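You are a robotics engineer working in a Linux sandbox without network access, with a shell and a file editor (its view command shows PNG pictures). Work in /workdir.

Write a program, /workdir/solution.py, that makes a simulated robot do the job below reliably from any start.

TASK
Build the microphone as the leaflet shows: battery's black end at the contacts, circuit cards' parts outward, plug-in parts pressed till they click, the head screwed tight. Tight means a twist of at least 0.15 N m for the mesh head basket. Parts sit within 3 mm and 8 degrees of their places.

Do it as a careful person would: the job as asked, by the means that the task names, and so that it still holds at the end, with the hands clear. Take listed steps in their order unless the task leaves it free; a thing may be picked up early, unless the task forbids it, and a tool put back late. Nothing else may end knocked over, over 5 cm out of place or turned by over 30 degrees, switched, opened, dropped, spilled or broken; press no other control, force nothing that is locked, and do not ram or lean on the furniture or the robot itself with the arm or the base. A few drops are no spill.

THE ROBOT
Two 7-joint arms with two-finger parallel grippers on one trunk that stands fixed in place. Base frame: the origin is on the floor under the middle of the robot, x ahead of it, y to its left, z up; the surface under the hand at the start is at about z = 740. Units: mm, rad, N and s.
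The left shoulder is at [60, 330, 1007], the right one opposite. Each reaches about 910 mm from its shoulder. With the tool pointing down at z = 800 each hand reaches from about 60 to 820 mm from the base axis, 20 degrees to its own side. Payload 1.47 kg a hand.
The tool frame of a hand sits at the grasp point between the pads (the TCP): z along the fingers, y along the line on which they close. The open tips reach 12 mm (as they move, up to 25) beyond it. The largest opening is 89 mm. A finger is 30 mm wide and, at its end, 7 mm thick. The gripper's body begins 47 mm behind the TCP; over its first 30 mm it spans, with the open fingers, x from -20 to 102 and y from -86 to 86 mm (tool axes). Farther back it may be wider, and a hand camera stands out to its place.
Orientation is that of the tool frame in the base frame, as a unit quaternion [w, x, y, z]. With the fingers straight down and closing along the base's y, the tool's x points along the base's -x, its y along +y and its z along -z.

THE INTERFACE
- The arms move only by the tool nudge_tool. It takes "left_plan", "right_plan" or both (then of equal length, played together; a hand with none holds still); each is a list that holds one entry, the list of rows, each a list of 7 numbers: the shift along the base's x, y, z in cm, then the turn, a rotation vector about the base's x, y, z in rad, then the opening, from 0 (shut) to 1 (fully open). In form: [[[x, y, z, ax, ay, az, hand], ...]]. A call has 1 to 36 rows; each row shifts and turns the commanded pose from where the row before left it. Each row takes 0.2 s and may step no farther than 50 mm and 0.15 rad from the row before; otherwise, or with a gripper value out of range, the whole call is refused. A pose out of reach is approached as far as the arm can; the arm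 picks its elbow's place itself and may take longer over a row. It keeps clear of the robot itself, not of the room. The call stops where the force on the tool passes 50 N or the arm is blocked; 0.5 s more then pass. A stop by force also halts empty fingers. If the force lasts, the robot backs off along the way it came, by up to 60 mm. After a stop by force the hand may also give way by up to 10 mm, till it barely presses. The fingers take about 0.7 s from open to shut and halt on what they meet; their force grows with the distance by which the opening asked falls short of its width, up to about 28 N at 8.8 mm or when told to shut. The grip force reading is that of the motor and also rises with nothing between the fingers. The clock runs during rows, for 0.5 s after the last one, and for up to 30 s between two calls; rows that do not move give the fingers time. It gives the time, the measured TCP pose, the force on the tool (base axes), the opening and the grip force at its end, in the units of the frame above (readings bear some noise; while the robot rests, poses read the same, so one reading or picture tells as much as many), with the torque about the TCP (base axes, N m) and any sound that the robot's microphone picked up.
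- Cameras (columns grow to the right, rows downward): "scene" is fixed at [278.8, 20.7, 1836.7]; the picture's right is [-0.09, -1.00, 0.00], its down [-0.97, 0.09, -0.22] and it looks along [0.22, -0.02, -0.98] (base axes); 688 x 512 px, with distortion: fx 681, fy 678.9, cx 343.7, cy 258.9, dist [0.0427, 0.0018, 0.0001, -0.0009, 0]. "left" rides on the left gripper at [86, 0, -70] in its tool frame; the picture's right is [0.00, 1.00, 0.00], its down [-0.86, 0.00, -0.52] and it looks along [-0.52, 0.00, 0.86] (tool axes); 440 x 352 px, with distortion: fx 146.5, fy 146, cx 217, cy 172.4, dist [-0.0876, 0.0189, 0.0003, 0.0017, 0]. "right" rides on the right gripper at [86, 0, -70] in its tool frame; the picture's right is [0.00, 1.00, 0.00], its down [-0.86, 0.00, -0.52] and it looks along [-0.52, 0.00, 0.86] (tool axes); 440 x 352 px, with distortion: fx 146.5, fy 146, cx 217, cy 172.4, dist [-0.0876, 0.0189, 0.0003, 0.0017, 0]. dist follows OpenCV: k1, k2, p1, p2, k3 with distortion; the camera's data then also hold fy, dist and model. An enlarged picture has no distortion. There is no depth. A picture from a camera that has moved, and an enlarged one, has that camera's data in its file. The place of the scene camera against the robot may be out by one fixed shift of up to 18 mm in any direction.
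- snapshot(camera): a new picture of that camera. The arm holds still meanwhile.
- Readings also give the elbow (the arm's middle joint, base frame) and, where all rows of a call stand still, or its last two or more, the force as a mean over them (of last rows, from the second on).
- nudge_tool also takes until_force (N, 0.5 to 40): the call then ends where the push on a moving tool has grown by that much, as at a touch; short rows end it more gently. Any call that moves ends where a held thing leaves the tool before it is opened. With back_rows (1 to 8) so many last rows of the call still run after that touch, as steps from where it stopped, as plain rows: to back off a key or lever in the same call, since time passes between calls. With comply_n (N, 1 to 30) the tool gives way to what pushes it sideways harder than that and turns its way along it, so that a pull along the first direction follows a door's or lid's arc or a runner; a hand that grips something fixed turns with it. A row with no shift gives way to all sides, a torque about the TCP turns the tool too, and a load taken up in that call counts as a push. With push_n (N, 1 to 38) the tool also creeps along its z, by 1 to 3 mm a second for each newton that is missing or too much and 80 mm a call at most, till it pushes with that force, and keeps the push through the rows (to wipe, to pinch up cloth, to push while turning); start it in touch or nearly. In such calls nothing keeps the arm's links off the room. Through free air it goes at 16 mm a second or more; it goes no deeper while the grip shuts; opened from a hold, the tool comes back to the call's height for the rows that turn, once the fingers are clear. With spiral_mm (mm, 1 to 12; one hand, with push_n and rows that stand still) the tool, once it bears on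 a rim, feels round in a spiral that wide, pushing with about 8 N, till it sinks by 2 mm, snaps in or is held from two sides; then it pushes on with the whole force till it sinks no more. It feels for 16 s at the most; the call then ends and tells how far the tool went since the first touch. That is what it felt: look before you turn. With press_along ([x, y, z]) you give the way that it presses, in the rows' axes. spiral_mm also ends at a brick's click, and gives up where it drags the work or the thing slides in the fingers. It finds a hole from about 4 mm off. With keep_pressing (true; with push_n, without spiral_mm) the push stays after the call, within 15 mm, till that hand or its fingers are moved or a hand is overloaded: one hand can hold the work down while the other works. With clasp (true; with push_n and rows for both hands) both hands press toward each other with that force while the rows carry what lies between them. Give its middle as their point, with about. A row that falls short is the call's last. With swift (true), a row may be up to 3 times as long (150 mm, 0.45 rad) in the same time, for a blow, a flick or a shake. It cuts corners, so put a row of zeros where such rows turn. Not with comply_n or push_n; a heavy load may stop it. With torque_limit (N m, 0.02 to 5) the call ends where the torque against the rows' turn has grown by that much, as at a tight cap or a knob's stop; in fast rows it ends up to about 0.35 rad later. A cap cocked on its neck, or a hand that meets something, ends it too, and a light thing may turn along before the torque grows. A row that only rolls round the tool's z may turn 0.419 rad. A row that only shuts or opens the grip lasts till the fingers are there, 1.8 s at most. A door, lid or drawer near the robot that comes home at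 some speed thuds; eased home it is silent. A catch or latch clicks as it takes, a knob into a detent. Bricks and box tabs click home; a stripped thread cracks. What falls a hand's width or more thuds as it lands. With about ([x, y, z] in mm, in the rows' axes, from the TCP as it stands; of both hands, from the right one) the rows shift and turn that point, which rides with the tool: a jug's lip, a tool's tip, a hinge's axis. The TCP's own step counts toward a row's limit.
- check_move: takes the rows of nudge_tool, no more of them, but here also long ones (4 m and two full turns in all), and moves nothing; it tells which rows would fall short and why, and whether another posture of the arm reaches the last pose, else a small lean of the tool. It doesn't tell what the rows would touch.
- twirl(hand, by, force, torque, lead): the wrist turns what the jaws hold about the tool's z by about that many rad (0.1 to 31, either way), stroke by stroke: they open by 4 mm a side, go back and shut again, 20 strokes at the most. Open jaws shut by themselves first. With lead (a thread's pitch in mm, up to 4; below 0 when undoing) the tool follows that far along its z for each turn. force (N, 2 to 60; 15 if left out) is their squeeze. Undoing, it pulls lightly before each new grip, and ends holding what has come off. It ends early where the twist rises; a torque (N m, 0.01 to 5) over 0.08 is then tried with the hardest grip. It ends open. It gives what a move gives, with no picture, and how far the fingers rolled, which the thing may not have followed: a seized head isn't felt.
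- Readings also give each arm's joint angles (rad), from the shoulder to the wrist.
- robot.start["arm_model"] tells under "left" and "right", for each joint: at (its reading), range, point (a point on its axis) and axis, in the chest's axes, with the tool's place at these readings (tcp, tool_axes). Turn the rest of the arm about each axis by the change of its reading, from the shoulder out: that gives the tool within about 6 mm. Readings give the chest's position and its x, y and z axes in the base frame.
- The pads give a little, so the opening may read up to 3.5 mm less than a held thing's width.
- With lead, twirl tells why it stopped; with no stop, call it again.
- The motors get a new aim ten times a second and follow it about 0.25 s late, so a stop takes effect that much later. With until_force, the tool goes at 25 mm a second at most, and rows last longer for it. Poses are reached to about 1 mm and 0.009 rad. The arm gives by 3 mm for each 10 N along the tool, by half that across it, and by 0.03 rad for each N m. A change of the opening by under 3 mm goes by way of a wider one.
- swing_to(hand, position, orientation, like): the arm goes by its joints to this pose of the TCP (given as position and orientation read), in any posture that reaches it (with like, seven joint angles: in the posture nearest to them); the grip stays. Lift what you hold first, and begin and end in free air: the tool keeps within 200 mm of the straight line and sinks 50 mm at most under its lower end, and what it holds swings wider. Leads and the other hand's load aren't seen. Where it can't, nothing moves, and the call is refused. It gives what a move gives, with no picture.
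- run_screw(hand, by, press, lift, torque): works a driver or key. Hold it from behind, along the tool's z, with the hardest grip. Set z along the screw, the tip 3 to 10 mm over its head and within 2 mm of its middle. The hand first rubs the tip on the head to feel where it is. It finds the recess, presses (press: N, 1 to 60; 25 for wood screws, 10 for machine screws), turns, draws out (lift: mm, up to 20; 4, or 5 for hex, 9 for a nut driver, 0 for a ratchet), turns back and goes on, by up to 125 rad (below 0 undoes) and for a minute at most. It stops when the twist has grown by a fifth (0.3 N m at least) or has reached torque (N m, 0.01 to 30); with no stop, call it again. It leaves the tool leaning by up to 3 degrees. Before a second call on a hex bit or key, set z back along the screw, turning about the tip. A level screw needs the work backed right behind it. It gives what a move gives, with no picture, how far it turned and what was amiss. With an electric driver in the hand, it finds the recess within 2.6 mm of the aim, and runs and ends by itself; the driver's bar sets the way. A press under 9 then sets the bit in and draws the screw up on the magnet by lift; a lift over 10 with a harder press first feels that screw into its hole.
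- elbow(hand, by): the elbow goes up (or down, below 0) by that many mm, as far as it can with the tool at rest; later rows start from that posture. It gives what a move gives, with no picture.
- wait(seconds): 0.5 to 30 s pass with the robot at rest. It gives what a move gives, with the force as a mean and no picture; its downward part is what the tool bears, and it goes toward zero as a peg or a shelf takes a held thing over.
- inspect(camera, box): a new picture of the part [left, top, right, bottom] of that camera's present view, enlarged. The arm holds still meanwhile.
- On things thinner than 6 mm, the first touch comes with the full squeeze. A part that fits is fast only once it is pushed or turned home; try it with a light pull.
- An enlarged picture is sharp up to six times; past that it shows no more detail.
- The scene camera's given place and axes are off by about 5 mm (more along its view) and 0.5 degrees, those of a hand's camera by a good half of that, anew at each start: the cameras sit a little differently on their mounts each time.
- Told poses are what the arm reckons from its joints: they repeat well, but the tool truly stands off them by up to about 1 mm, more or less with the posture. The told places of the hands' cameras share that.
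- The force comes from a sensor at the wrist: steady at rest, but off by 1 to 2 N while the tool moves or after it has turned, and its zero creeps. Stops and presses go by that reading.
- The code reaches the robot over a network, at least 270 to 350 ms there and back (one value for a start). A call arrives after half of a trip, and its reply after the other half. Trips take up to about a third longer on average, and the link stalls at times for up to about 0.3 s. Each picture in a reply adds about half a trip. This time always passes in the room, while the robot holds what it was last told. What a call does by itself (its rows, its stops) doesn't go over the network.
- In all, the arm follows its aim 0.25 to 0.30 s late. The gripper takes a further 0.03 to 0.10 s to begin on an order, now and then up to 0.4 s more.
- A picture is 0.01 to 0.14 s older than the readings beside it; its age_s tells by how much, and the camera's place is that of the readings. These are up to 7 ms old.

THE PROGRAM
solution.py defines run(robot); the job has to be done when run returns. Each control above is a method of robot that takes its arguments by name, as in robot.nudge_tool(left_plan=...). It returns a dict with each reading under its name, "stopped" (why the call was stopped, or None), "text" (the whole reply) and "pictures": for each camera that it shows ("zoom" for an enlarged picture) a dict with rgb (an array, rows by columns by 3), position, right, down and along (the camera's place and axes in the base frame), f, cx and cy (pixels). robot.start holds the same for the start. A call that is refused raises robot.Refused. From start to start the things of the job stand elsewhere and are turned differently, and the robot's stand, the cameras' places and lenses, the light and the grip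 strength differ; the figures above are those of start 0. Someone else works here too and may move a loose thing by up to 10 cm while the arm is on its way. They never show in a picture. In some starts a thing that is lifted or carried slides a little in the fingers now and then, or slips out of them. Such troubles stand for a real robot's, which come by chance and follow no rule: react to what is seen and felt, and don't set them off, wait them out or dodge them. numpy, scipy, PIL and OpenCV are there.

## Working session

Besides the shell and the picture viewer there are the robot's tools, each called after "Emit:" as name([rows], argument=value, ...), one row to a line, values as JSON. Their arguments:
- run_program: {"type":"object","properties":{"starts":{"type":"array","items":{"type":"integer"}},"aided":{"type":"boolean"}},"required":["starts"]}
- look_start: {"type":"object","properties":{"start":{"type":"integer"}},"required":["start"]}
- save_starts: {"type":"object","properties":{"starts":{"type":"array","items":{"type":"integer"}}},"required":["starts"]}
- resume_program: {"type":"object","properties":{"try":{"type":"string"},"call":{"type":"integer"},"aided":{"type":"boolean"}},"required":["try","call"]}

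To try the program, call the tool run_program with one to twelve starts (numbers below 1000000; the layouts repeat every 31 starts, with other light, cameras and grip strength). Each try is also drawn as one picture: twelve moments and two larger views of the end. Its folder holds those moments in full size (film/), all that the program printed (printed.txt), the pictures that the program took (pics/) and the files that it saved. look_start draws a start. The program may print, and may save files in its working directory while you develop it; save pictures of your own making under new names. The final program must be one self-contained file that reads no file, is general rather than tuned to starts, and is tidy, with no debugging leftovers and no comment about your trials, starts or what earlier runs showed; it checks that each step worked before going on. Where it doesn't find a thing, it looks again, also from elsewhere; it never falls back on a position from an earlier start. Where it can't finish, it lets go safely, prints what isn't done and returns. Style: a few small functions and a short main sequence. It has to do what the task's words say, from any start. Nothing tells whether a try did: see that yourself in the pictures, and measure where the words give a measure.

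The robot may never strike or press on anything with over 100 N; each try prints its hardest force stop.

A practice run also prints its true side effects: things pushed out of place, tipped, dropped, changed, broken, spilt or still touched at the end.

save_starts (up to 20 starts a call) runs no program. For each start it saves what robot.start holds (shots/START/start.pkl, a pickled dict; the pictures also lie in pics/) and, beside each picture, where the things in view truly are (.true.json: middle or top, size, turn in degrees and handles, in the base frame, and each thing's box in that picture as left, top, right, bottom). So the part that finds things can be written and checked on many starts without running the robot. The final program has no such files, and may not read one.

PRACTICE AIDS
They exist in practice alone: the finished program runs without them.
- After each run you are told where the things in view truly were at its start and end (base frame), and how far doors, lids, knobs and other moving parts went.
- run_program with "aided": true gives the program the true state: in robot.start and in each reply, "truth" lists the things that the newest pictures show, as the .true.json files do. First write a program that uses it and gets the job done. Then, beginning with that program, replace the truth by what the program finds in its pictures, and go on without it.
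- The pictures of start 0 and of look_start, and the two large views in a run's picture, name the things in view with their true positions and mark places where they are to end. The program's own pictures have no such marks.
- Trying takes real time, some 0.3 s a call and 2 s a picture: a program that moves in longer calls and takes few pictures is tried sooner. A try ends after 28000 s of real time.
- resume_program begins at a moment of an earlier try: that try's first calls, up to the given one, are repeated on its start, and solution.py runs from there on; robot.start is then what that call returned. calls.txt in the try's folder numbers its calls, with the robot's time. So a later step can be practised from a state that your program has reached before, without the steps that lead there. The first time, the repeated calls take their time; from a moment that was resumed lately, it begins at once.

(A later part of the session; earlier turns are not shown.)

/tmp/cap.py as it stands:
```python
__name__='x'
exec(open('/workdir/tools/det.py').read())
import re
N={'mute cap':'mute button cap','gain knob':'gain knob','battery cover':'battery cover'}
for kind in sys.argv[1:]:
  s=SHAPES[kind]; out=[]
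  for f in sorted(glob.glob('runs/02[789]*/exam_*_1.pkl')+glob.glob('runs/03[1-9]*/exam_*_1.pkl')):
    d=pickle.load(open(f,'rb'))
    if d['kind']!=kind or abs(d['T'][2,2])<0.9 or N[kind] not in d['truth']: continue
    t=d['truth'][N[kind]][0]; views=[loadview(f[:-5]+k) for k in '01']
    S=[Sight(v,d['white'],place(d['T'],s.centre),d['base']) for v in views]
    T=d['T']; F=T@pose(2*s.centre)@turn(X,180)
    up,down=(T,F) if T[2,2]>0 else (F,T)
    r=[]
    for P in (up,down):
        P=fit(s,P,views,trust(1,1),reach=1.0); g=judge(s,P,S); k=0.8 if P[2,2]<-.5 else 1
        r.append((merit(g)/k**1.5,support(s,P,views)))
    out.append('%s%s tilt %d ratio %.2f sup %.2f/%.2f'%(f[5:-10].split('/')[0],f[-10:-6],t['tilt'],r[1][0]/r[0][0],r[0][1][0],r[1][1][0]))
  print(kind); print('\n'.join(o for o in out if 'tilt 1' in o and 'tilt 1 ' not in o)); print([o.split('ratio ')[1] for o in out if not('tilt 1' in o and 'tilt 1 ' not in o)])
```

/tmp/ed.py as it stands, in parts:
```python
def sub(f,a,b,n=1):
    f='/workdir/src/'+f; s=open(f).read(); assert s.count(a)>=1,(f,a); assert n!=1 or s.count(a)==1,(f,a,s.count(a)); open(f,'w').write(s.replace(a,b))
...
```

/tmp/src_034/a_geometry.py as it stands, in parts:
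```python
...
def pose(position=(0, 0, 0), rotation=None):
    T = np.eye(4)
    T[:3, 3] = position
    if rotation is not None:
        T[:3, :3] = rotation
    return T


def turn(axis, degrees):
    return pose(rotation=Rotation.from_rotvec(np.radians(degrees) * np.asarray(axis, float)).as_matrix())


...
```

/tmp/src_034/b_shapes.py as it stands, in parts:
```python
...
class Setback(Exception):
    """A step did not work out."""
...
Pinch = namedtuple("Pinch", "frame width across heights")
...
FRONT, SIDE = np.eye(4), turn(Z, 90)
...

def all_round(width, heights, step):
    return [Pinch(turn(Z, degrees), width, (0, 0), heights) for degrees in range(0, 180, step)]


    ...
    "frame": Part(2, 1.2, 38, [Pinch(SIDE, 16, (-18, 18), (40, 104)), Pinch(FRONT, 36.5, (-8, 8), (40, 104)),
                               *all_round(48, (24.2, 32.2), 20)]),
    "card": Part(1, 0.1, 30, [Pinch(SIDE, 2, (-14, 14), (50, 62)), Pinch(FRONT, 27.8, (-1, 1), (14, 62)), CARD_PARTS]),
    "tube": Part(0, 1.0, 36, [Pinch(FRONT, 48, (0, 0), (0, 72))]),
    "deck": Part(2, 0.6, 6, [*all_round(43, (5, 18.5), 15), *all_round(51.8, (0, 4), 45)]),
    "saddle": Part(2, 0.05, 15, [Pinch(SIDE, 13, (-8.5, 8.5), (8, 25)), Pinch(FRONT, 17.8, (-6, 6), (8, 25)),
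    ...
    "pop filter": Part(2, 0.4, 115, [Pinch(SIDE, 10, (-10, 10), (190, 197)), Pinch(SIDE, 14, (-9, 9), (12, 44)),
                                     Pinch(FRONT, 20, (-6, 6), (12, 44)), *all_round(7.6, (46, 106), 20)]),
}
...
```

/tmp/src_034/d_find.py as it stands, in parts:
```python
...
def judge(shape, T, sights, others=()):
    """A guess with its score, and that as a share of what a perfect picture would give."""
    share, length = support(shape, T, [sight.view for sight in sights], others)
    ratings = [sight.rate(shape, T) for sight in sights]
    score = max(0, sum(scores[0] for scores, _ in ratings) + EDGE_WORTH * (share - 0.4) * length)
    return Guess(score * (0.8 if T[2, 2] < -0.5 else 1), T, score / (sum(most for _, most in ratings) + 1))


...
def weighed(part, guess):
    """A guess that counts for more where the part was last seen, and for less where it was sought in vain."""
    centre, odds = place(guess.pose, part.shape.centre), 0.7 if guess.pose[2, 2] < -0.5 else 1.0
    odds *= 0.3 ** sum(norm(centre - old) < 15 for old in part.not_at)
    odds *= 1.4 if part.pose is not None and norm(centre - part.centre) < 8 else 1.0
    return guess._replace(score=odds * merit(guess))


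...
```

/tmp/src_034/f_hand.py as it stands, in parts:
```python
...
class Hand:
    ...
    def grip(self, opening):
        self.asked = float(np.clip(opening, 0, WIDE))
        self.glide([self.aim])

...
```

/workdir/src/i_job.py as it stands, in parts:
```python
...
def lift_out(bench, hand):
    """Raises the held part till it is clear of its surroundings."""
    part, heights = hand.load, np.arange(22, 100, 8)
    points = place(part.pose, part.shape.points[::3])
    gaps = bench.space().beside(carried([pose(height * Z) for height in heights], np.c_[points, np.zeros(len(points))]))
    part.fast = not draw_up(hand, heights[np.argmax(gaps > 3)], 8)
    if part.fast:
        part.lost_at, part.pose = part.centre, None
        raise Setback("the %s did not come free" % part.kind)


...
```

```bash
cd /workdir; export OMP_NUM_THREADS=1 OPENBLAS_NUM_THREADS=1; sed -i "s/^N={.*/N={v:k for k,v in KINDS.items()}/; s/o.split('ratio ')\[1\] for/o.split('ratio ')[1][:4] for/" /tmp/cap.py; python3 /tmp/cap.py deck saddle basket frame 2>/dev/null | tr -d "'"; grep -n "judge(" src/*.py | cut -c1-150
```

```text
deck
029_start18_956 tilt 14 ratio 0.07 sup 0.56/0.21
029_start8_653 tilt 17 ratio 0.05 sup 0.79/0.15
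033_start52_427 tilt 18 ratio 0.03 sup 0.75/0.12
033_start52_432 tilt 18 ratio 0.06 sup 0.73/0.16
035_start32_704 tilt 16 ratio 0.00 sup 0.73/0.16
035_start39_580 tilt 17 ratio 0.05 sup 0.76/0.14
035_start39_635 tilt 159 ratio inf sup 0.07/0.66
[0.10, 0.09, 0.12, 0.29, 0.03, 0.00, 0.18, 0.17, 0.00, 0.11, 0.10, 0.08, 0.10, nan , 0.09, 0.21, 0.15, 0.17, 0.16, inf , inf , 0.08, 0.11, 0.05, 0.09, 0.06, 0.10, 0.00, 0.15, 0.08, 0.05, 0.11, 0.12, 0.18, 0.12, 0.11, 0.10, 0.15, 0.14, 0.13, 0.10, 0.11]
saddle

[0.18, 0.31, 0.13, 0.15, 0.27, 0.33, 0.50, 0.37, 0.35, 0.13, 0.40, 0.37, 0.35, 0.25, 0.44, 0.47, 0.39, 0.20, nan , 0.42, 0.20, 0.30, 0.37, 0.33, 0.31, 0.18, 0.30, 0.19, 0.00, nan , 0.30, 0.34, 0.43]
basket

[0.02, 0.00, 0.04, 0.03, 0.00, 0.00, 0.03, 0.00, 0.01, 0.11, 0.01, 0.05, 0.19, 0.03, 0.09, 0.05, 0.03, 0.01, 0.00, 0.00, 0.00, 0.00, 0.00, 0.00, 0.00, 0.00, 0.00, 0.00, 0.00, 0.03, 0.00, 0.00, 0.00, 0.05, 0.00, 0.00, 0.00, 0.01, 0.01, 0.07, 0.06, 0.04, 0.05, 0.00, 0.00, 0.07]
frame

[0.00, 0.00, 0.00, 0.00, 0.00, 0.00, 0.00, 0.00, 0.00, 0.00, 0.00, 0.00, 0.00, 0.00, 0.00, 0.00, 0.00, 0.00, 0.00, 0.00, 0.00, 0.00, 0.00, 0.00, 0.00, 0.00]
src/d_find.py:187:def judge(shape, T, sights, others=()):
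src/d_find.py:272:    return max(fits, key=lambda T: judge(shape, T, sights).score)
src/d_find.py:305:            judged = [weighed(part, judge(part.shape, T, [sight])) for T in poses]
src/h_bench.py:181:        guesses = [judge(part.shape, T, sights, others) for T in poses]
src/h_bench.py:183:            guesses += [judge(part.shape, T, sights, others) for T in search_propped(part.shape, before, sights, self.floor, others
src/i_job.py:472:        fits += [T for T in fit_likeliest(shape, poses, sights, others) if judge(shape, T, sights, others).quality > 0.2]
```

```bash
cd /workdir; python3 - <<'E'
exec(open('/tmp/ed.py').read())
sub('d_find.py',"score * (0.8 if T[2, 2] < -0.5 else 1)","score * (0.92 if T[2, 2] < -0.5 else 1)")
sub('d_find.py',"0.7 if guess.pose[2, 2] < -0.5 else 1.0","0.57 if guess.pose[2, 2] < -0.5 else 1.0")
sub('b_shapes.py',"""def all_round(width, heights, step):
    return [Pinch(turn(Z, degrees), width, (0, 0), heights) for degrees in range(0, 180, step)]""",
"""def all_round(width, heights, count):
    return [Pinch(SIDE @ turn(Z, 180 * k / count), width, (0, 0), heights) for k in range(count)]""")
sub('b_shapes.py',"all_round(48, (24.2, 32.2), 20)","all_round(48, (24.2, 32.2), 9)")
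sub('b_shapes.py',"[*all_round(43, (5, 18.5), 15), *all_round(51.8, (0, 4), 45)]","[*all_round(43, (5, 18.5), 7), *all_round(51.8, (0, 4), 4)]")
sub('b_shapes.py',"all_round(7.6, (46, 106), 20)","all_round(7.6, (46, 106), 9)")
sub('f_hand.py',"""                part.lost_at, part.pose = part.centre, None
                raise Setback("the %s slipped""","""                part.lost_at, part.pose = part.centre, None
                self.grip(self.width + 4)
                raise Setback("the %s slipped""")
E
grep -n "all_round" src/*.py | cut -c1-150; sed -n '/^def build(/,$p' src/i_job.py; sed -n 1,244p src/a_geometry.py | head -130
```

```text
src/b_shapes.py:136:def all_round(width, heights, count):
src/b_shapes.py:153:                               *all_round(48, (24.2, 32.2), 9)]),
src/b_shapes.py:156:    "deck": Part(2, 0.6, 6, [*all_round(43, (5, 18.5), 7), *all_round(51.8, (0, 4), 4)]),
src/b_shapes.py:164:                                     Pinch(FRONT, 20, (-6, 6), (12, 44)), *all_round(7.6, (46, 106), 9)]),
def build(bench, step):
    part = persist(bench, advance, step)
    if step.kind == "basket":
        persist(bench, screw_tight, part, step)
    bench.build_in(part, step.seat)


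def withdraw(bench):
    """Lays down what is still held and takes the hands out of the way."""
    for hand in bench.hands:
        if hand.load:
            put_away(bench, hand)
        bench.park(hand)
    return True


def run(robot):
    bench, steps = Bench(robot), list(STEPS)
    with contextlib.suppress(Setback):
        persist(bench, prepare)
        while steps:
            build(bench, steps[0])
            steps.pop(0)
    with contextlib.suppress(Setback):
        if bench.base.pose is not None:
            persist(bench, withdraw)
    print("Not done: " + ", ".join(step.kind for step in steps) if steps else "The microphone is built.")
"""Builds the studio microphone kit in the leaflet's order.

The parts are found by fitting their shapes to the pictures, picked with the grip that has most
room, and set in by feel. Lengths are in mm; a pose is a 4 x 4 matrix in the robot's base frame.
"""
import os; os.environ["OMP_NUM_THREADS"] = os.environ["OPENBLAS_NUM_THREADS"] = "1" #DEV
import contextlib
import copy
import functools
import itertools
import re
from collections import namedtuple

import cv2
import numpy as np
from scipy.linalg import block_diag
from scipy.optimize import linprog
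from scipy.spatial import ConvexHull, cKDTree
from scipy.spatial.transform import Rotation

X, Y, Z = np.eye(3)


# ---------------------------------------------------------------- poses

def pose(position=(0, 0, 0), rotation=None):
    T = np.eye(4)
    T[:3, 3] = position
    if rotation is not None:
        T[:3, :3] = rotation
    return T


def turn(axis, degrees):
    return pose(rotation=Rotation.from_rotvec(np.radians(degrees) * np.asarray(axis, float)).as_matrix())


def inverse(T):
    return pose(-T[:3, :3].T @ T[:3, 3], T[:3, :3].T)


def place(T, points):
    return np.asarray(points) @ T[:3, :3].T + T[:3, 3]


def shifted(T, shift):
    return pose(T[:3, 3] + shift, T[:3, :3])


def nudged(T, step, pivot=(0, 0, 0)):
    """T moved by step (a shift and a rotation vector, in the outer frame) about its own point pivot."""
    R = Rotation.from_rotvec(step[3:]).as_matrix()
    centre = place(T, pivot)
    return pose(centre + step[:3] - R @ centre, R) @ T


def difference(A, B, pivot=(0, 0, 0)):
    """The step that nudges A to B."""
    return np.r_[place(B, pivot) - place(A, pivot), Rotation.from_matrix(B[:3, :3] @ A[:3, :3].T).as_rotvec()]


def norm(v):
    return np.linalg.norm(v, axis=-1)


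def unit(v):
    return v / np.maximum(norm(v), 1e-9)[..., None]


def angle(a, b):
    return np.degrees(np.arccos(np.clip(unit(np.asarray(a, float)) @ unit(np.asarray(b, float)), -1, 1)))


def heading(v):
    return np.degrees(np.arctan2(v[1], v[0]))


def backed(T, distance):
    return T @ pose(-distance * Z)


# ---------------------------------------------------------------- shapes

def box(width, depth, z0, z1, x=0.0, y=0.0, tip=0.0):
    """Corners of a box; tip chamfers its lower end."""
    levels = [(z0, tip), (z0 + tip, 0), (z1, 0)] if tip else [(z0, 0), (z1, 0)]
    return np.array([(x + a * (width / 2 - cut), y + b * (depth / 2 - cut), z)
                     for z, cut in levels for a in (-1, 1) for b in (-1, 1)])


def lathe(*profile, x=0.0, y=0.0, sides=40):
    """Corners of a round body with these (diameter, height) rings."""
    a = np.arange(sides) * 2 * np.pi / sides
    return np.vstack([np.c_[x + d / 2 * np.cos(a), y + d / 2 * np.sin(a), np.full(sides, z)] for d, z in profile])


def drum(diameter, z0, z1, x=0.0, y=0.0):
    return lathe((diameter, z0), (diameter, z1), x=x, y=y, sides=40 if diameter > 12 else 16)


def bore(diameter, z0, z1, lower=0.0, upper=0.0):
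    """A round hole with a chamfer of these sizes at its lower and upper end."""
    rings = [(diameter + 2 * lower, z0), (diameter, z0 + lower), (diameter, z1 - upper), (diameter + 2 * upper, z1)]
    return [lathe(a, b) for a, b in zip(rings, rings[1:]) if b[1] > a[1]]


def wheel(diameter, y0, y1, z, x=0.0):
    """Corners of a drum whose axis runs along y."""
    return drum(diameter, y0, y1, x, z)[:, [0, 2, 1]]


class Hull:
    """A convex body, given by its corners."""

    def __init__(self, corners):
        self.hull = ConvexHull(corners)
        self.planes = np.unique(self.hull.equations.round(5), axis=0)

    def depth(self, points):
        """How far the points lie inside; below zero outside."""
        return -(points @ self.planes[:, :3].T + self.planes[:, 3]).max(axis=1)

    def cut(self, starts, ways):
        """Where rays enter and leave; a ray that misses leaves before it enters."""
        slope = ways @ self.planes[:, :3].T
        slope[np.abs(slope) < 1e-9] = 1e-9
        t = -(starts @ self.planes[:, :3].T + self.planes[:, 3]) / slope
        return np.where(slope < 0, t, -np.inf).max(axis=1), np.where(slope > 0, t, np.inf).min(axis=1)

    def edges(self, step):
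```

```bash
cd /workdir && cat build.sh && cat src/i_job.py
```

```text
#!/bin/bash
# build.sh FILE... : sources, the recorder and the given development files make solution.py; without files, the final program
cd /workdir
if [ $# -gt 0 ]; then cat src/*.py dev/rec.py "$@" > solution.py; else cat src/*.py | grep -v '#DEV' > solution.py; fi
python3 -m py_compile solution.py


# ---------------------------------------------------------------- where a part comes from and where it goes

def clear_height(bench, step):
    """How far above its seat a part must hang to clear what is built."""
    points = place(inverse(step.seat), bench.base.shape.points)
    return points[norm(points[:, :2]) < norm(SHAPES[step.kind].corners[:, :2]).max() + 3, 2].max()


def source_site(bench, part):
    return Site(bench.space(part), part.pose @ likenesses(part.kind), 25, 35, (20, 12, 6))


def skew_site(bench, part):
    """The source, for grips that are a little askew; a loose part comes round to them as the fingers shut."""
    steps = np.random.default_rng(bench.surveys).uniform(-1, 1, (500, 6)) * [5, 5, 0, 0.27, 0.27, 0.27]
    poses = [nudged(T, step, part.shape.centre) for T, step in zip(itertools.cycle(part.pose @ likenesses(part.kind)), steps)]
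    return Site(bench.space(part), poses, 15, 25, (20, 13), 3 + 10 * norm(steps[:, 3:]) ** 2)


def seat_site(bench, part, step):
    likes = likenesses(part.kind)[:None if any(hand.load for hand in bench.hands) else 24]
    poses = [bench.base.pose @ shifted(step.seat, drop * Z) @ likes for drop in step.drops]
    return Site(bench.space(part), np.vstack(poses), clear_height(bench, step) - step.drops[0] + 15, 0, (8,),
                np.repeat(2.5 * np.arange(len(poses)), len(likes)))


def relay_sites(bench, part, step):
    """Sites on the mat where a part may be laid down, to be taken again with a better grip."""
    likes, lying = likenesses(part.kind), np.array(rests(part.kind)[::3] + rests(part.kind)[-1:])
    costs = np.array([0.3 * wobble(part.kind, T) - 0.5 * T[2, 2] for T in lying])
    lying, costs = lying[costs < 6], costs[costs < 6]
    for spot in bench.free_spots(part):
        site = Site(bench.space(part), (spot @ lying[:, None] @ likes).reshape(-1, 4, 4), 35, 0, (10,))
        onward = onward_costs(bench.hands, grips(part.kind), site, seat_site(bench, part, step)).reshape(len(lying), -1)
        site.costs = np.repeat(costs + np.minimum(onward.min(axis=1), 20 - 4 * lying[:, 2, 2]), len(likes))
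        log('relay spot', spot[:3, 3], 'onward', np.isfinite(onward.min(axis=1)).sum(), 'of', len(lying), onward.min()) #DEV
        yield site


def first_plan(hands, families, sites, *before):
    """The best plan for the first of these sites that has a good one, else the best of all."""
    plans = []
    for site in sites:
        plans += filter(None, [best_plan(hands, families, *before, site)])
        if plans and plans[-1].cost < 18:
            break
    return cheapest(plans)


def takings(bench, hand, part, step):
    """The plans with which this hand could set in a card that it takes, by the board, from the other hand."""
    on_board = [family for family in grips(part.kind) if family.width != CARD_PARTS.width]
    return all_plans(hand, on_board + corner_grips(), seat_site(bench, part, step))


def roundabout_plans(bench, part, step):
    """Plans to take a part for a new grip: a card by way of the other hand, any other by way of the mat."""
    source = source_site(bench, part)
    if part.kind != "card":
        return [first_plan(bench.hands, grips(part.kind), relay_sites(bench, part, step), source)]
    return [best_pass(bench.space(part), all_plans(hand, grips(part.kind) + corner_grips(), source),
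                      takings(bench, hand.other, part, step))[0] for hand in bench.hands]


def cheapest(plans):
    return min(filter(None, plans), key=lambda plan: plan.cost, default=None)


def choose(bench, step):
    """The part to take for this step and the plan for it; a twin is left for the step that it suits better."""
    parts = [part for part in bench.loose if part.kind == step.kind]
    steps = [other for other in STEPS if other.kind == step.kind][-len(parts):]
    plans = [[best_plan(bench.hands, grips(step.kind), source_site(bench, part), seat_site(bench, part, other))
              for other in steps] for part in parts]
    first, *_ = min(itertools.permutations(range(len(parts))), key=lambda order: sum(
        plans[k][turn_].cost if plans[k][turn_] else 30 for turn_, k in enumerate(order)))
    part, plan = parts[first], plans[first][0]
    if plan is None or plan.cost > 14:
        plan = cheapest([plan, *roundabout_plans(bench, part, step)])
    if plan is None and part.examined and part not in bench.in_holders:
        plan = best_plan(bench.hands, grips(part.kind), skew_site(bench, part))
    return part, plan


# ---------------------------------------------------------------- taking

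@contextlib.contextmanager
def remembering(hand, stand):
    """Makes later plans avoid a stand at which something went wrong."""
    try:
        yield
    except Setback:
        hand.failed_at.append(stand.pose)
        raise


@contextlib.contextmanager
def backing_out(hand, opening, stand):
    """Opens the hand and draws it back to a stand if something goes wrong."""
    try:
        yield
    except Setback:
        hand.load = None
        hand.grip(opening)
        hand.line(stand, 12)
        raise


def stand_off(space, goal, opening):
    """The nearest pose behind goal in which the open hand is clear of everything."""
    options = [backed(goal, distance) for distance in range(20, 130, 8)]
    mouth = balls((-10, 10), np.linspace(-0.5, 0.5, 7) * opening, tip(opening) - np.array([3, 20]), 3)
    return options[np.argmax(space.beside(carried(options, np.vstack([hand_balls(opening), mouth]))) > 8)]


def look_at(bench, thing):
    """Brings a hand to where it sees a thing from near; gives the hand and two views."""
    centre, space, leans = thing.centre, bench.space(), itertools.product(range(0, 360, 30), (-40, -15, 0, 25, 50))
    tools = np.array([backed(pose(centre) @ turn(Z, yaw) @ turn(Y, lean) @ DOWN, 45 + thing.shape.radius) for yaw, lean in leans])
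    options = [(hand, *reach_costs(hand, space, tools, 20)) for hand in bench.hands]
    room = room_costs(space, tools, 60, 60)
    hand, costs, joints = min(options, key=lambda option: (option[1] + room).min())
    k = np.argmin(costs + room)
    if not np.isfinite(costs[k] + room[k]):
        raise Setback("no hand gets near the %s" % thing.kind)
    stand = Stand(tools[k], joints[k], 60)
    hand.failed_at.append(stand.pose)
    return hand, bench.use(hand).two_views(space, stand, centre + thing.shape.radius * np.vstack([np.eye(3), -np.eye(3)]))[0]


def places_across(bench, hand):
    """Poses from which the other hand sees the held part's foot from a new side, a card from its face; the best first."""
    part, space, tools, costs = hand.load, bench.space(headroom=80).plus(hand.bulk()), [], []
    foot = place(part.pose, part.shape.points[part.shape.points[:, 2] < 30][::17])
    blockers = [(hand_shape(round(hand.opening)), hand.pose), (bench.base.shape, bench.base.pose)]
    way, back_cost = (part.pose[:3, 1], 1.5) if part.kind == "card" else (hand.pose[:3, 1], 0)
    for back, askew, rise, distance in itertools.product((0, 1), (-55, -30, 0, 30, 55), (12, 25, 40), (190, 290, 420)):
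        toward = turn(Z, heading(way) + 180 * back + askew)
        eye = part.pose[:3, 3] - distance * (toward @ turn(Y, rise))[:3, 0]
        hidden = np.any([shape.hides(place(inverse(T), foot), place(inverse(T), eye)) for shape, T in blockers], axis=0)
        for swing, lean, roll in itertools.product((-40, 0, 40), (20, 55), range(0, 360, 90)):
            T = turn(Z, swing) @ toward @ turn(Y, -lean) @ turn(Z, roll) @ DOWN
            T = shifted(T, eye - place(T, CAMERA[:3, 3]))
            right, down, along = place(inverse(T @ CAMERA), part.pose[:3, 3])
            if abs(right) < 0.9 * along and -0.7 * along < down < 0:
                tools.append(T)
                costs.append((askew / 45) ** 2 + (distance / 300) ** 2 + (rise / 45) ** 2 + 6 * hidden.mean() + back * back_cost)
    tools = np.array(tools)
    gaps = np.min([space.gap(carried(pose(lift * Z) @ tools, hand.other.balls()), 35) for lift in (0, 90, 180)], axis=0)
    reach, joints = reach_costs(hand.other, space, tools, 20)
    costs = np.where((gaps > 30) & (joints[:, 3] < 2.65), costs + reach, np.inf)
    log('across', np.isfinite(costs).sum(), '%.1f' % costs.min(), place(inverse(part.pose) @ tools[costs.argmin()], CAMERA[:3, 3])) #DEV
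    return distinct(part.shape, tools[np.argsort(costs)[:np.isfinite(costs).sum()]], 180, np.inf, 3)


def look_across(bench, hand, step):
    """The other hand's view of the held part over its seat, if it can get one; the desk base fixes the camera's place."""
    other, part, base = hand.other, hand.load, bench.base
    foot = part.shape.corners[part.shape.corners[:, 2] < 65]
    others = [(hand_shape(round(hand.opening)), hand.pose), (part.shape, part.pose), *bench.others(base)]
    for T in places_across(bench, hand):
        bench.parked.discard(other)
        try:
            other.travel(bench.space(headroom=80), T)
        except Setback as setback:
            print(setback)
            continue
        wide = other.view(place(base.pose, SHAPES["base"].corners))
        close = other.view(np.vstack([place(part.pose, foot), place(base.pose @ step.seat, foot)]))
        seen = fit(base.shape, base.pose, [wide, close], trust(2.5, 0.3), others, 4.0)
        seen = fit(base.shape, seen, [close], trust(0.6, 0.05), others, 1.0)
        log('   base across', difference(base.pose, seen, step.seat[:3, 3]) * [1, 1, 1, 57, 57, 57], np.round(support(base.shape, seen, [close], others), 2)) #DEV
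        if support(base.shape, seen, [close], others)[0] > 0.33:
            close.camera = base.pose @ inverse(seen) @ close.camera
            close.blockers += [others[0], (base.shape, base.pose)]
            dumpview(close, 'across_%d' % CALLS[0], kind=part.kind, T=part.pose, base=base.pose, built=BUILT[:], holder=(hand.opening, hand.pose)) #DEV
            return [close]
    return []


def check_hold(hand, across=()):
    """Sees where the part sits in the fingers now, unless they hide it; across are views by the other hand."""
    part, closing, held = hand.load, hand.pose[:3, 1], place(hand.pose, (tip(hand.width) - 6) * Z)
    foot = part.corners[part.shape.corners[:, 2] < 20]
    views = [*across, *[hand.view(points).unblocked(1) for points in (part.corners, foot)[:1 + (part.shape.radius > 35)]]]
    if support(part.shape, part.pose, views)[1] < 15:
        return log('hold hidden', hand.opening) #DEV
        return
    level = unit(np.cross(closing, Z + 0.01 * X))
    axes = np.c_[level, closing, np.cross(level, closing)]

    def fitted(T, shift, tilt, reach):
        T = fit(part.shape, T, views, trust(shift, tilt, axes, held - place(T, part.shape.centre)), reach=reach)
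        return Guess(support(part.shape, T, views)[0], T, 0)

    steady, slid = fitted(part.pose, (0.4, 0.3, 0.5), (0.6, 1.5, 0.6), 2.0), [part.pose]
    if steady.score < 0.5:
        views = [*across, hand.view(part.corners, 25).unblocked(1)]
        slid = [nudged(part.pose, np.r_[-fall * Z, swing * closing], place(inverse(part.pose), held))
                for fall in (-14, -7, 0, 7) for swing in np.radians(range(-60, 61, 15))]
    slid = max((fitted(T, (1, 0.3, 4), (0.6, 10, 0.6), 8.0) for T in slid), key=lambda guess: guess.score)
    askew = fitted(slid.pose, (1, 0.3, 2), 5, 8.0)
    guesses, doubt = [steady, slid, askew], min(1, 200 / (support(part.shape, slid.pose, views)[1] + 1))
    if across and part.kind == "card":
        guesses.append(fitted(slid.pose @ pose(2 * part.shape.centre * Z) @ turn(Y, 180), (1, 0.3, 2), 2, 2.0))
    best, _ = max(zip(guesses, (0, 0.08 * doubt, 0.13 * doubt, 0.15)), key=lambda pair: pair[0].score - pair[1])
    log('hold' + ' X' * len(across), np.round([g.score for g in guesses], 2), '%.1f' % doubt, hand.opening, difference(hand.grasp, inverse(hand.pose) @ best.pose, part.shape.centre) * [1, 1, 1, 57, 57, 57]) #DEV
    dumpview(views[0], 'hold_%d' % CALLS[0], kind=part.kind, T=best.pose, T1=slid.pose, T0=part.pose) #DEV
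    if best.score < 0.3:
        hand.misses = np.inf
        raise Setback("the %s is not held as it should be" % part.kind)
    part.pose, hand.grasp = best.pose, inverse(hand.pose) @ best.pose


def close_on(hand, part, goal, width):
    """Moves the open fingers in to goal and shuts them on the part."""
    hand.line(goal, 6, until_force=6)
    log('at part', difference(goal, hand.pose)[:3], hand.force) #DEV
    short, points = norm(hand.pose[:3, 3] - goal[:3, 3]), place(inverse(hand.pose) @ part.pose, part.shape.points)
    if short > 3:
        if short > 7 or np.all(points[np.abs(points[:, 0]) < 13, 2] > tip(width) - 6):
            raise Setback("the fingers did not get round the %s" % part.kind)
        hand.line(backed(hand.aim, 1))
    hand.grip(0)
    if not hand.spans(width):
        raise Setback("the fingers did not close on the %s" % part.kind)


def draw_up(hand, height, force):
    """Raises the held part, slowly at first; tells whether it came free with less than this force."""
    start = hand.aim
    for rise, stride in ((3, 0.6), (height, 6)):
        hand.line(shifted(start, rise * Z), stride, until_force=force)
        if hand.stopped:
            return False
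    return True


def lift_out(bench, hand):
    """Raises the held part till it is clear of its surroundings."""
    part, heights = hand.load, np.arange(22, 100, 8)
    points = place(part.pose, part.shape.points[::3])
    gaps = bench.space().beside(carried([pose(height * Z) for height in heights], np.c_[points, np.zeros(len(points))]))
    part.fast = not draw_up(hand, heights[np.argmax(gaps > 3)], 8)
    if part.fast:
        part.lost_at, part.pose = part.centre, None
        raise Setback("the %s did not come free" % part.kind)


def seize(hand, part, plan, stand, goal):
    """Goes in from stand to goal and grips the part; if that fails, the hand lets go and draws back."""
    end = place(plan.grip, tip(plan.width) * Z)
    hand.arrive(stand, tip(plan.width) * Z, goal[:3, 2])
    with backing_out(hand, plan.stand.opening, stand):
        close_on(hand, part, shifted(hand.aim, goal[:3, 3] - stand[:3, 3]), plan.width)
    play = difference(inverse(plan.grip), inverse(hand.pose) @ part.pose, end)
    hand.load, hand.grasp, hand.width = part, nudged(inverse(plan.grip), play * [1, 0, 1, 0, 1, 0], end), plan.width
    hand.misses = 0


def take(bench, part, plan):
    """Looks at the part and picks it up, unless it lies otherwise than the plan had it."""
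    hand, (goal, _, opening) = bench.use(plan.hand), plan.stand
    part.pose = seen = nearest_likeness(part.kind, part.pose, goal @ inverse(plan.grip))
    stand, grip = plan.stand._replace(pose=stand_off(bench.space(), goal, opening)), inverse(seen) @ goal
< truncated lines 274-376 >
...hand.line(shifted(hand.aim, (2 - space.above(carried([hand.aim], hand_balls(hand.width)))[0]) * Z), 6, until_force=4)
    let_go(hand, hand.width + 10)
    part.pose = None


def height_above(bench, part, step):
    return (inverse(bench.base.pose @ step.seat) @ part.pose)[2, 3]


def move_to_height(bench, hand, step, height, stride, **options):
    """Moves the held part straight up or down, as the desk base stands, to this height above its seat."""
    way = (height - height_above(bench, hand.load, step)) * bench.base.pose[:3, 2]
    return hand.line(shifted(hand.aim, way), stride, **options)


def tap_in(bench, hand, step):
    """Taps the held part gently on the rim, a little aside each time, till it dips in."""
    move_to_height(bench, hand, step, step.entry + 3.5, 4, until_force=3)
    start, start_height = hand.aim, height_above(bench, hand.load, step)
    rim, pitch, aside, drift = -np.inf, (0.55, 0.2, 0) if step.kind == "card" else 0.45, 0, 0
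    for count in range(1, 26):
        free = move_to_height(bench, hand, step, step.entry - 6, 0.7, until_force=2.5)
        height = height_above(bench, hand.load, step)
        rim = max(rim, height)
        log('tap', count, 'height %.1f' % (height - step.entry), (inverse(bench.base.pose @ step.seat) @ hand.load.pose)[:2, 3], hand.force) #DEV
        if free or height < max(rim - 3, step.entry - 3):
            return
        drift += 0.4 * (difference(start, hand.pose, hand.grasp[:3, 3])[:3] - aside) * [1, 1, 0]
        aside = bench.base.pose[:3, :3] @ (np.sqrt(count) * turn(Z, 137.5 * count)[:3, 0] * pitch)
        if not hand.line(shifted(start, aside - drift + (rim + 1.5 - start_height) * Z), 2, until_force=4):
            return


def feel_home(bench, hand, step, drop):
    """Lowers the held part to drop above its seat and presses it if need be; tells whether it got there."""
    part = hand.load

    def left():
        return height_above(bench, part, step) - drop

    if step.entry > drop:
        tap_in(bench, hand, step)
    free = not bench.clicked and move_to_height(bench, hand, step, drop - 1, 4, until_force=4)
    log('touch: left %.1f of %.1f' % (left(), step.entry - drop), hand.force) #DEV
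    if free and not drop and move_to_height(bench, hand, step, -6, 1, until_force=3):
        return bench.clicked
    if left() > 3 and step.kind in ("card", "basket"):
        return left() + drop < step.drops[-1] + 3
    if not bench.clicked and left() > 3:
        dumpview(hand.view(part.corners), 'touch_%d' % CALLS[0], kind=part.kind, T=part.pose) #DEV
        hand.push(14 if step.clicks else 10, spiral_mm=3)
    elif not drop:
        hand.push(7)
    for force in (14, 22, 30) if step.clicks else ():
        if not bench.clicked and -6 < left() < step.entry - 2:
            hand.push(force)
    if norm(hand.force) > 10:
        hand.push(4)
    log('pushed: left %.1f' % left(), bench.sounds, hand.force, difference(bench.base.pose @ step.seat, part.pose) * [1, 1, 1, 57, 57, 57]) #DEV
    return bench.clicked if step.clicks else left() < 3


def insert(bench, hand, step, stand):
    """Carries the held part to its place and sets it in; tells whether it went home."""
    part, base, clear = hand.load, bench.base, clear_height(bench, step)
    off = inverse(base.pose @ step.seat) @ stand.pose @ hand.grasp
    like = nearest_likeness(part.kind, np.eye(4), off)
    hand.grasp, drop = hand.grasp @ inverse(like), round(off[2, 3] - like[2, 3])
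    part.pose = hand.pose @ hand.grasp

    def above(height):
        return base.pose @ shifted(step.seat, height * Z) @ inverse(hand.grasp)

    mouth = place(base.pose @ step.seat, lathe((min(part.shape.size[0], 50) + 10, step.entry)))
    wide, close = hand.two_views(bench.space(), stand._replace(pose=above(clear + 14)),
                                 place(base.pose, SHAPES["base"].corners), mouth)
    bench.refit_base(wide, close)
    check_hold(hand, look_across(bench, hand, step))
    bench.park(hand.other)
    if not np.isfinite(room_costs(bench.space(), above(drop)[None], hand.width, stand.opening, 1.5)[0]):
        raise Setback("the %s has shifted in the fingers" % part.kind)
    hand.line(above(clear + 11), until_force=8)
    hand.arrive(above(clear + 3), hand.grasp[:3, 3], -base.pose[:3, 2])
    if not feel_home(bench, hand, step, drop):
        height = height_above(bench, part, step)
        if draw_up(hand, clear + 14 - height, 7 if height < drop + 4 else 12):
            return False
    let_go(hand, stand.opening)
    return True


def seen_at_seat(bench, hand, part, step, views):
    """The pose in which a part shows in its seat or on top of it; None if it does not."""
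    base, shape, heights = bench.base, part.shape, list(range(0, step.entry + 6, 6))
    wide = [hand.view(place(base.pose, SHAPES["base"].corners))]
    base.pose = fit(base.shape, base.pose, wide + list(views), trust((5, 5, 0.3), (0.1, 0.1, 2)), bench.others(base, part), 8.0)
    others, seat = bench.others(part), base.pose @ step.seat
    fits = [fit(shape, shifted(seat, height * Z), views, trust((0.5, 0.5, 3), 2), others, 4.0) for height in heights]
    doubts = [0.04 * (height > 0) + 0.0015 * height for height in heights]
    if support(shape, fits[0], views, others)[0] < 0.45 or shape.size[2] < 20:
        sights = bench.sights([(hand, view) for view in views], place(seat, shape.centre), part)
        poses = [shifted(T, (height + 3) * Z) for T in leanings(shape, seat) for height in heights[:1] + heights[-2:]]
        fits += [T for T in fit_likeliest(shape, poses, sights, others) if judge(shape, T, sights, others).quality > 0.2]
        doubts += [0.1] * (len(fits) - len(heights))
    shares, lengths = np.array([support(shape, T, views, others) for T in fits]).T
    shares = shares * np.minimum(1, 1.3 * lengths / (lengths[0] + 1)) - doubts
    T = fits[np.argmax(shares)]
    log('SEAT', part.kind, np.round(shares, 2), difference(seat, T, part.shape.centre) * [1, 1, 1, 57, 57, 57], truthrel(part.kind, step.seat)) #DEV
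    dumpview(views[-1], 'seat_%d' % CALLS[0], kind=part.kind, T=T) #DEV
    return T if max(shares) > 0.45 else None


def check_seat(bench, hand, part, step, highest):
    """Makes sure that a part sits upright and no higher than this above its seat, from a second place if in doubt."""
    def sits():
        return part.pose is not None and height_above(bench, part, step) < highest and angle(part.pose[:3, 2], Z) < 6

    seat = bench.base.pose @ step.seat
    part.pose = first = seen_at_seat(bench, hand, part, step, [hand.view(place(seat, part.shape.corners))])
    if not sits():
        part.pose = seat if first is None else first
        hand, views = look_at(bench, part)
        second = seen_at_seat(bench, hand, part, step, views)
        part.pose = first if second is None else second
    if not sits():
        raise Setback("the %s does not sit in its place" % part.kind)


def leave_snapped(bench, loaded, step):
    """Lets go of a part that snapped in before it was pressed; it is then sought at its seat."""
    part = next(part for part in bench.loose if part.kind == step.kind)
    for hand in loaded:
        let_go(hand, hand.width + 8)
    part.fast, part.pose, part.lost_at = True, None, place(bench.base.pose, step.seat[:3, 3])
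    bench.sounds.clear()


def regrip(bench, hand, step, held):
    """Passes a card to the other hand, or lays the part down, so that it can be gripped anew."""
    part, met, plan = hand.load, None, None
    if hand.misses < 7 and part.kind == "card":
        giving = Plan(0, hand, held.poses[0], held.width, None)
        _, met = best_pass(bench.space(), [giving], takings(bench, hand.other, part, step))
    elif hand.misses < 7:
        plan = first_plan([hand], [held], relay_sites(bench, part, step))
    if met:
        log('===== hand over', ['%.1f slope %.0f' % (p.width, angle(p.stand.pose[:3, 2], -Z)) for p in met]) #DEV
        with remembering(hand.other, met[1].stand):
            hand_over(bench, *met)
    elif plan:
        log('===== relay', part.kind, '%.1f' % plan.cost, 'slope %.0f' % angle(plan.stand.pose[:3, 2], -Z)) #DEV
        with remembering(hand, plan.stand):
            set_down(bench, hand, plan.stand)
    else:
        log('===== put away', part.kind) #DEV
        put_away(bench, hand)


def deliver(bench, hand, step):
    """Sets the held part in and gives it, unless this grip won't do."""
    part, held = bench.use(hand).load, Grips(inverse(hand.grasp)[None], np.zeros(1), hand.width)
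    site = seat_site(bench, part, step)
    site.slack, hand.misses = 1.0, hand.misses + 1
    plan = best_plan([hand], [held], site) if hand.misses < 4 else None
    if not plan:
        return regrip(bench, hand, step, held)
    with remembering(hand, plan.stand):
        if not insert(bench, hand, step, plan.stand):
            raise Setback("the %s does not go in" % part.kind)
        if step.clicks and not bench.clicked:
            raise Setback("the %s has not clicked" % part.kind)
    if not step.clicks:
        check_seat(bench, hand, part, step, 9 if step.kind == "basket" else 3)
    log('SEATED', part.kind, truthrel(part.kind, step.seat) if hand.view(part.corners) else 0) #DEV
    return part


# ---------------------------------------------------------------- screwing the head on

TWIST = 0.28  # N m with which the basket is screwed tight


def screw_grip(lean):
    """The tool's pose in the basket's frame."""
    return pose(42 * Z) @ turn(Y, lean) @ DOWN


def screw_plan(bench, basket):
    """The hand, its lean and its stand at the start of the easiest stroke of 120 degrees round the basket."""
    space, options = bench.space(basket), []
    for hand, lean in itertools.product(bench.hands, (0, -12, 12, -25, 25, -40, 40)):
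        tools = np.array([basket.pose @ turn(Z, -yaw) @ screw_grip(lean) for yaw in range(0, 360, 8)])
        costs, joints = reach_costs(hand, space, tools, 10, 50)
        costs += room_costs(space, tools, 51, 66) + 9 * (np.abs(joints - np.roll(joints, 1, axis=0)).max(axis=1) > 1)
        worst = np.max([np.roll(costs, -k) for k in range(16)], axis=0)
        options.append((worst.min(), hand, lean, Stand(tools[worst.argmin()], joints[worst.argmin()], 66)))
    cost, *plan = min(options, key=lambda option: option[0])
    log('screw plan', cost, plan[0].name, plan[1]) #DEV
    if not np.isfinite(cost):
        raise Setback("no hand reaches the basket")
    return plan


def tighten(hand, stroke, twist):
    """Turns bit by bit with the hardest grip; tells whether the twist got high enough."""
    hand.grip(0)
    for degrees in np.arange(1.3, 36, 1.3):
        hand.glide([stroke(degrees)])
        log('   tighten %.1f %.3f' % (degrees, twist()), hand.force) #DEV
        if twist() > TWIST:
            return True
    return False


def screw_tight(bench, basket, step):
    """Screws the basket down stroke by stroke; gives True once it is tight and seen in its place."""
    basket.pose = bench.base.pose @ shifted(step.seat, 4 * Z)
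    hand, lean, stand = screw_plan(bench, basket)
    with remembering(bench.use(hand), stand):
        views, = hand.two_views(bench.space(), stand._replace(pose=backed(stand.pose, 65)), basket.corners)
        seen = fit(basket.shape, basket.pose, views, trust(2, 0.2), bench.others(basket), 4.0)
        log('basket seen', difference(basket.pose, seen), support(basket.shape, seen, views, bench.others(basket))) #DEV
        start, basket.pose = shifted(stand.pose, difference(basket.pose, seen, 42 * Z)[:3]), seen
        hand.arrive(start, np.zeros(3), start[:3, 2])
        start, axis, idle = hand.aim, basket.pose[:3, 2], hand.torque

        def stroke(degrees):
            return nudged(start, np.r_[-degrees / 120 * axis, -np.radians(degrees) * axis])

        def twist():
            return (hand.torque - idle) @ axis

        tight = firm = False
        for count in range(30):
            idle = hand.torque
            if firm:
                tight, firm = tighten(hand, stroke, twist), False
            else:
                hand.grip(45)
                firm = not hand.glide([stroke(degrees) for degrees in range(8, 121, 8)], torque_limit=0.13) or twist() > 0.12
            log('stroke', count, 'twist %.3f' % twist(), hand.force, hand.opening, hand.stopped[:70]) #DEV
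            gripped, start = hand.opening > 46, shifted(start, np.clip(0.08 * hand.force, -0.6, 0.6) * [1, 1, 0])
            hand.grip(stand.opening)
            if tight or not gripped or not hand.line(start):
                break
        hand.line(backed(hand.aim, 65), 12)
        if not tight:
            raise Setback("the basket is not tight yet")
    check_seat(bench, hand, basket, step, 3.5)
    return True


# ---------------------------------------------------------------- the job

TRIES = 40  # for each step of the leaflet


def persist(bench, action, *arguments):
    """Repeats an action, whatever goes wrong in between, till it gives a result."""
    for _ in range(TRIES):
        try:
            result = action(bench, *arguments)
            if result:
                return result
        except bench.setbacks as setback:
            print(setback)
            log('SETBACK', setback) #DEV
    raise Setback("giving up")


def prepare(bench):
    """Gets to know the bench and the cameras."""
    if bench.base.pose is None:
        bench.uncalibrated = sorted(bench.first_look(), key=lambda pair: norm(pair[0].arm.shoulder - bench.base.centre))
    while bench.uncalibrated:
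        bench.calibrate(*bench.uncalibrated[-1])
        bench.uncalibrated.pop()
    bench.survey()
    return bench.surveys > 1 or all(part.pose is not None for part in bench.loose)


def advance(bench, step):
    """Does the next thing toward a step of the leaflet; gives the part once it sits in its place."""
    loaded = [hand for hand in bench.hands if hand.load]
    if step.clicks and bench.clicked:
        return leave_snapped(bench, loaded, step)
    if bench.stale:
        return bench.survey()
    return deliver(bench, loaded[0], step) if loaded else fetch(bench, step)


def build(bench, step):
    part = persist(bench, advance, step)
    if step.kind == "basket":
        persist(bench, screw_tight, part, step)
    bench.build_in(part, step.seat)


def withdraw(bench):
    """Lays down what is still held and takes the hands out of the way."""
    for hand in bench.hands:
        if hand.load:
            put_away(bench, hand)
        bench.park(hand)
    return True


def run(robot):
    bench, steps = Bench(robot), list(STEPS)
    with contextlib.suppress(Setback):
        persist(bench, prepare)
        while steps:
            build(bench, steps[0])
            steps.pop(0)
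    with contextlib.suppress(Setback):
        if bench.base.pose is not None:
            persist(bench, withdraw)
    print("Not done: " + ", ".join(step.kind for step in steps) if steps else "The microphone is built.")
```

```bash
cd /workdir && grep -n "sounds\|clicked\|pop" src/*.py | head -40; cat dev/exp2.py | head -60
```

```text
src/b_shapes.py:70:    "pop filter": Shape(
src/b_shapes.py:163:    "pop filter": Part(2, 0.4, 115, [Pinch(SIDE, 10, (-10, 10), (190, 197)), Pinch(SIDE, 14, (-9, 9), (12, 44)),
src/b_shapes.py:170:        ("brass ring", pose((185, 5, 12))), ("pop filter", pose((320, 65, 2)))]
src/b_shapes.py:191:    Step("pop filter", pose((0, -45, 26)), 12, (0,), True),
src/f_hand.py:60:    def __init__(self, robot, name, sounds):
src/f_hand.py:61:        self.robot, self.name, self.sounds = robot, name, sounds
src/f_hand.py:85:        self.sounds += re.findall("snap|pop", str(reply.get("heard")))
src/h_bench.py:24:        self.sounds = []
src/h_bench.py:25:        self.hands = [Hand(robot, name, self.sounds) for name in ("left", "right")]
src/h_bench.py:44:    def clicked(self):
src/h_bench.py:45:        """Whether the part at hand was heard to snap in, and not to pop out since."""
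src/h_bench.py:46:        return self.sounds[-1:] == ["snap"]
src/h_bench.py:208:        self.in_holders.pop(part, None)
src/h_bench.py:222:        self.sounds.clear()
src/i_job.py:275:    bench.in_holders.pop(part, None)
src/i_job.py:307:    part.pose, part.examined = part.leads.pop(), False
src/i_job.py:412:    free = not bench.clicked and move_to_height(bench, hand, step, drop - 1, 4, until_force=4)
src/i_job.py:415:        return bench.clicked
src/i_job.py:418:    if not bench.clicked and left() > 3:
src/i_job.py:424:        if not bench.clicked and -6 < left() < step.entry - 2:
src/i_job.py:428:    log('pushed: left %.1f' % left(), bench.sounds, hand.force, difference(bench.base.pose @ step.seat, part.pose) * [1, 1, 1, 57, 57, 57]) #DEV
src/i_job.py:429:    return bench.clicked if step.clicks else left() < 3
src/i_job.py:504:    bench.sounds.clear()
src/i_job.py:539:        if step.clicks and not bench.clicked:
src/i_job.py:540:            raise Setback("the %s has not clicked" % part.kind)
src/i_job.py:646:        bench.uncalibrated.pop()
src/i_job.py:654:    if step.clicks and bench.clicked:
src/i_job.py:683:            steps.pop(0)
def run(robot):
    robot=Rec(robot); done=0; bench=None
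    try:
        if RESUME: bench,first=load_state(robot,RESUME)
        else:
            START[0]={k:v for k,v in robot.start.items() if k!='truth'}; bench,first=Bench(robot),0
            persist(bench,prepare)
        for k,step in list(enumerate(STEPS))[first:UPTO]:
            save_state(bench,k); build(bench,step); done=k+1
    except Exception as e: log(traceback.format_exc()[-1500:]); print('FAILED',repr(e)[:200])
    try: persist(bench,withdraw)
    except Exception as e: log(traceback.format_exc()[-1500:]); print('WITHDRAW FAILED',repr(e)[:200])
    print('done',done,'calls',CALLS[0],'sim',SIMT[0],'real',round(time.time()-T0),'cpu',round(time.process_time()))
RESUME=None; UPTO=15; TRIES=18
```

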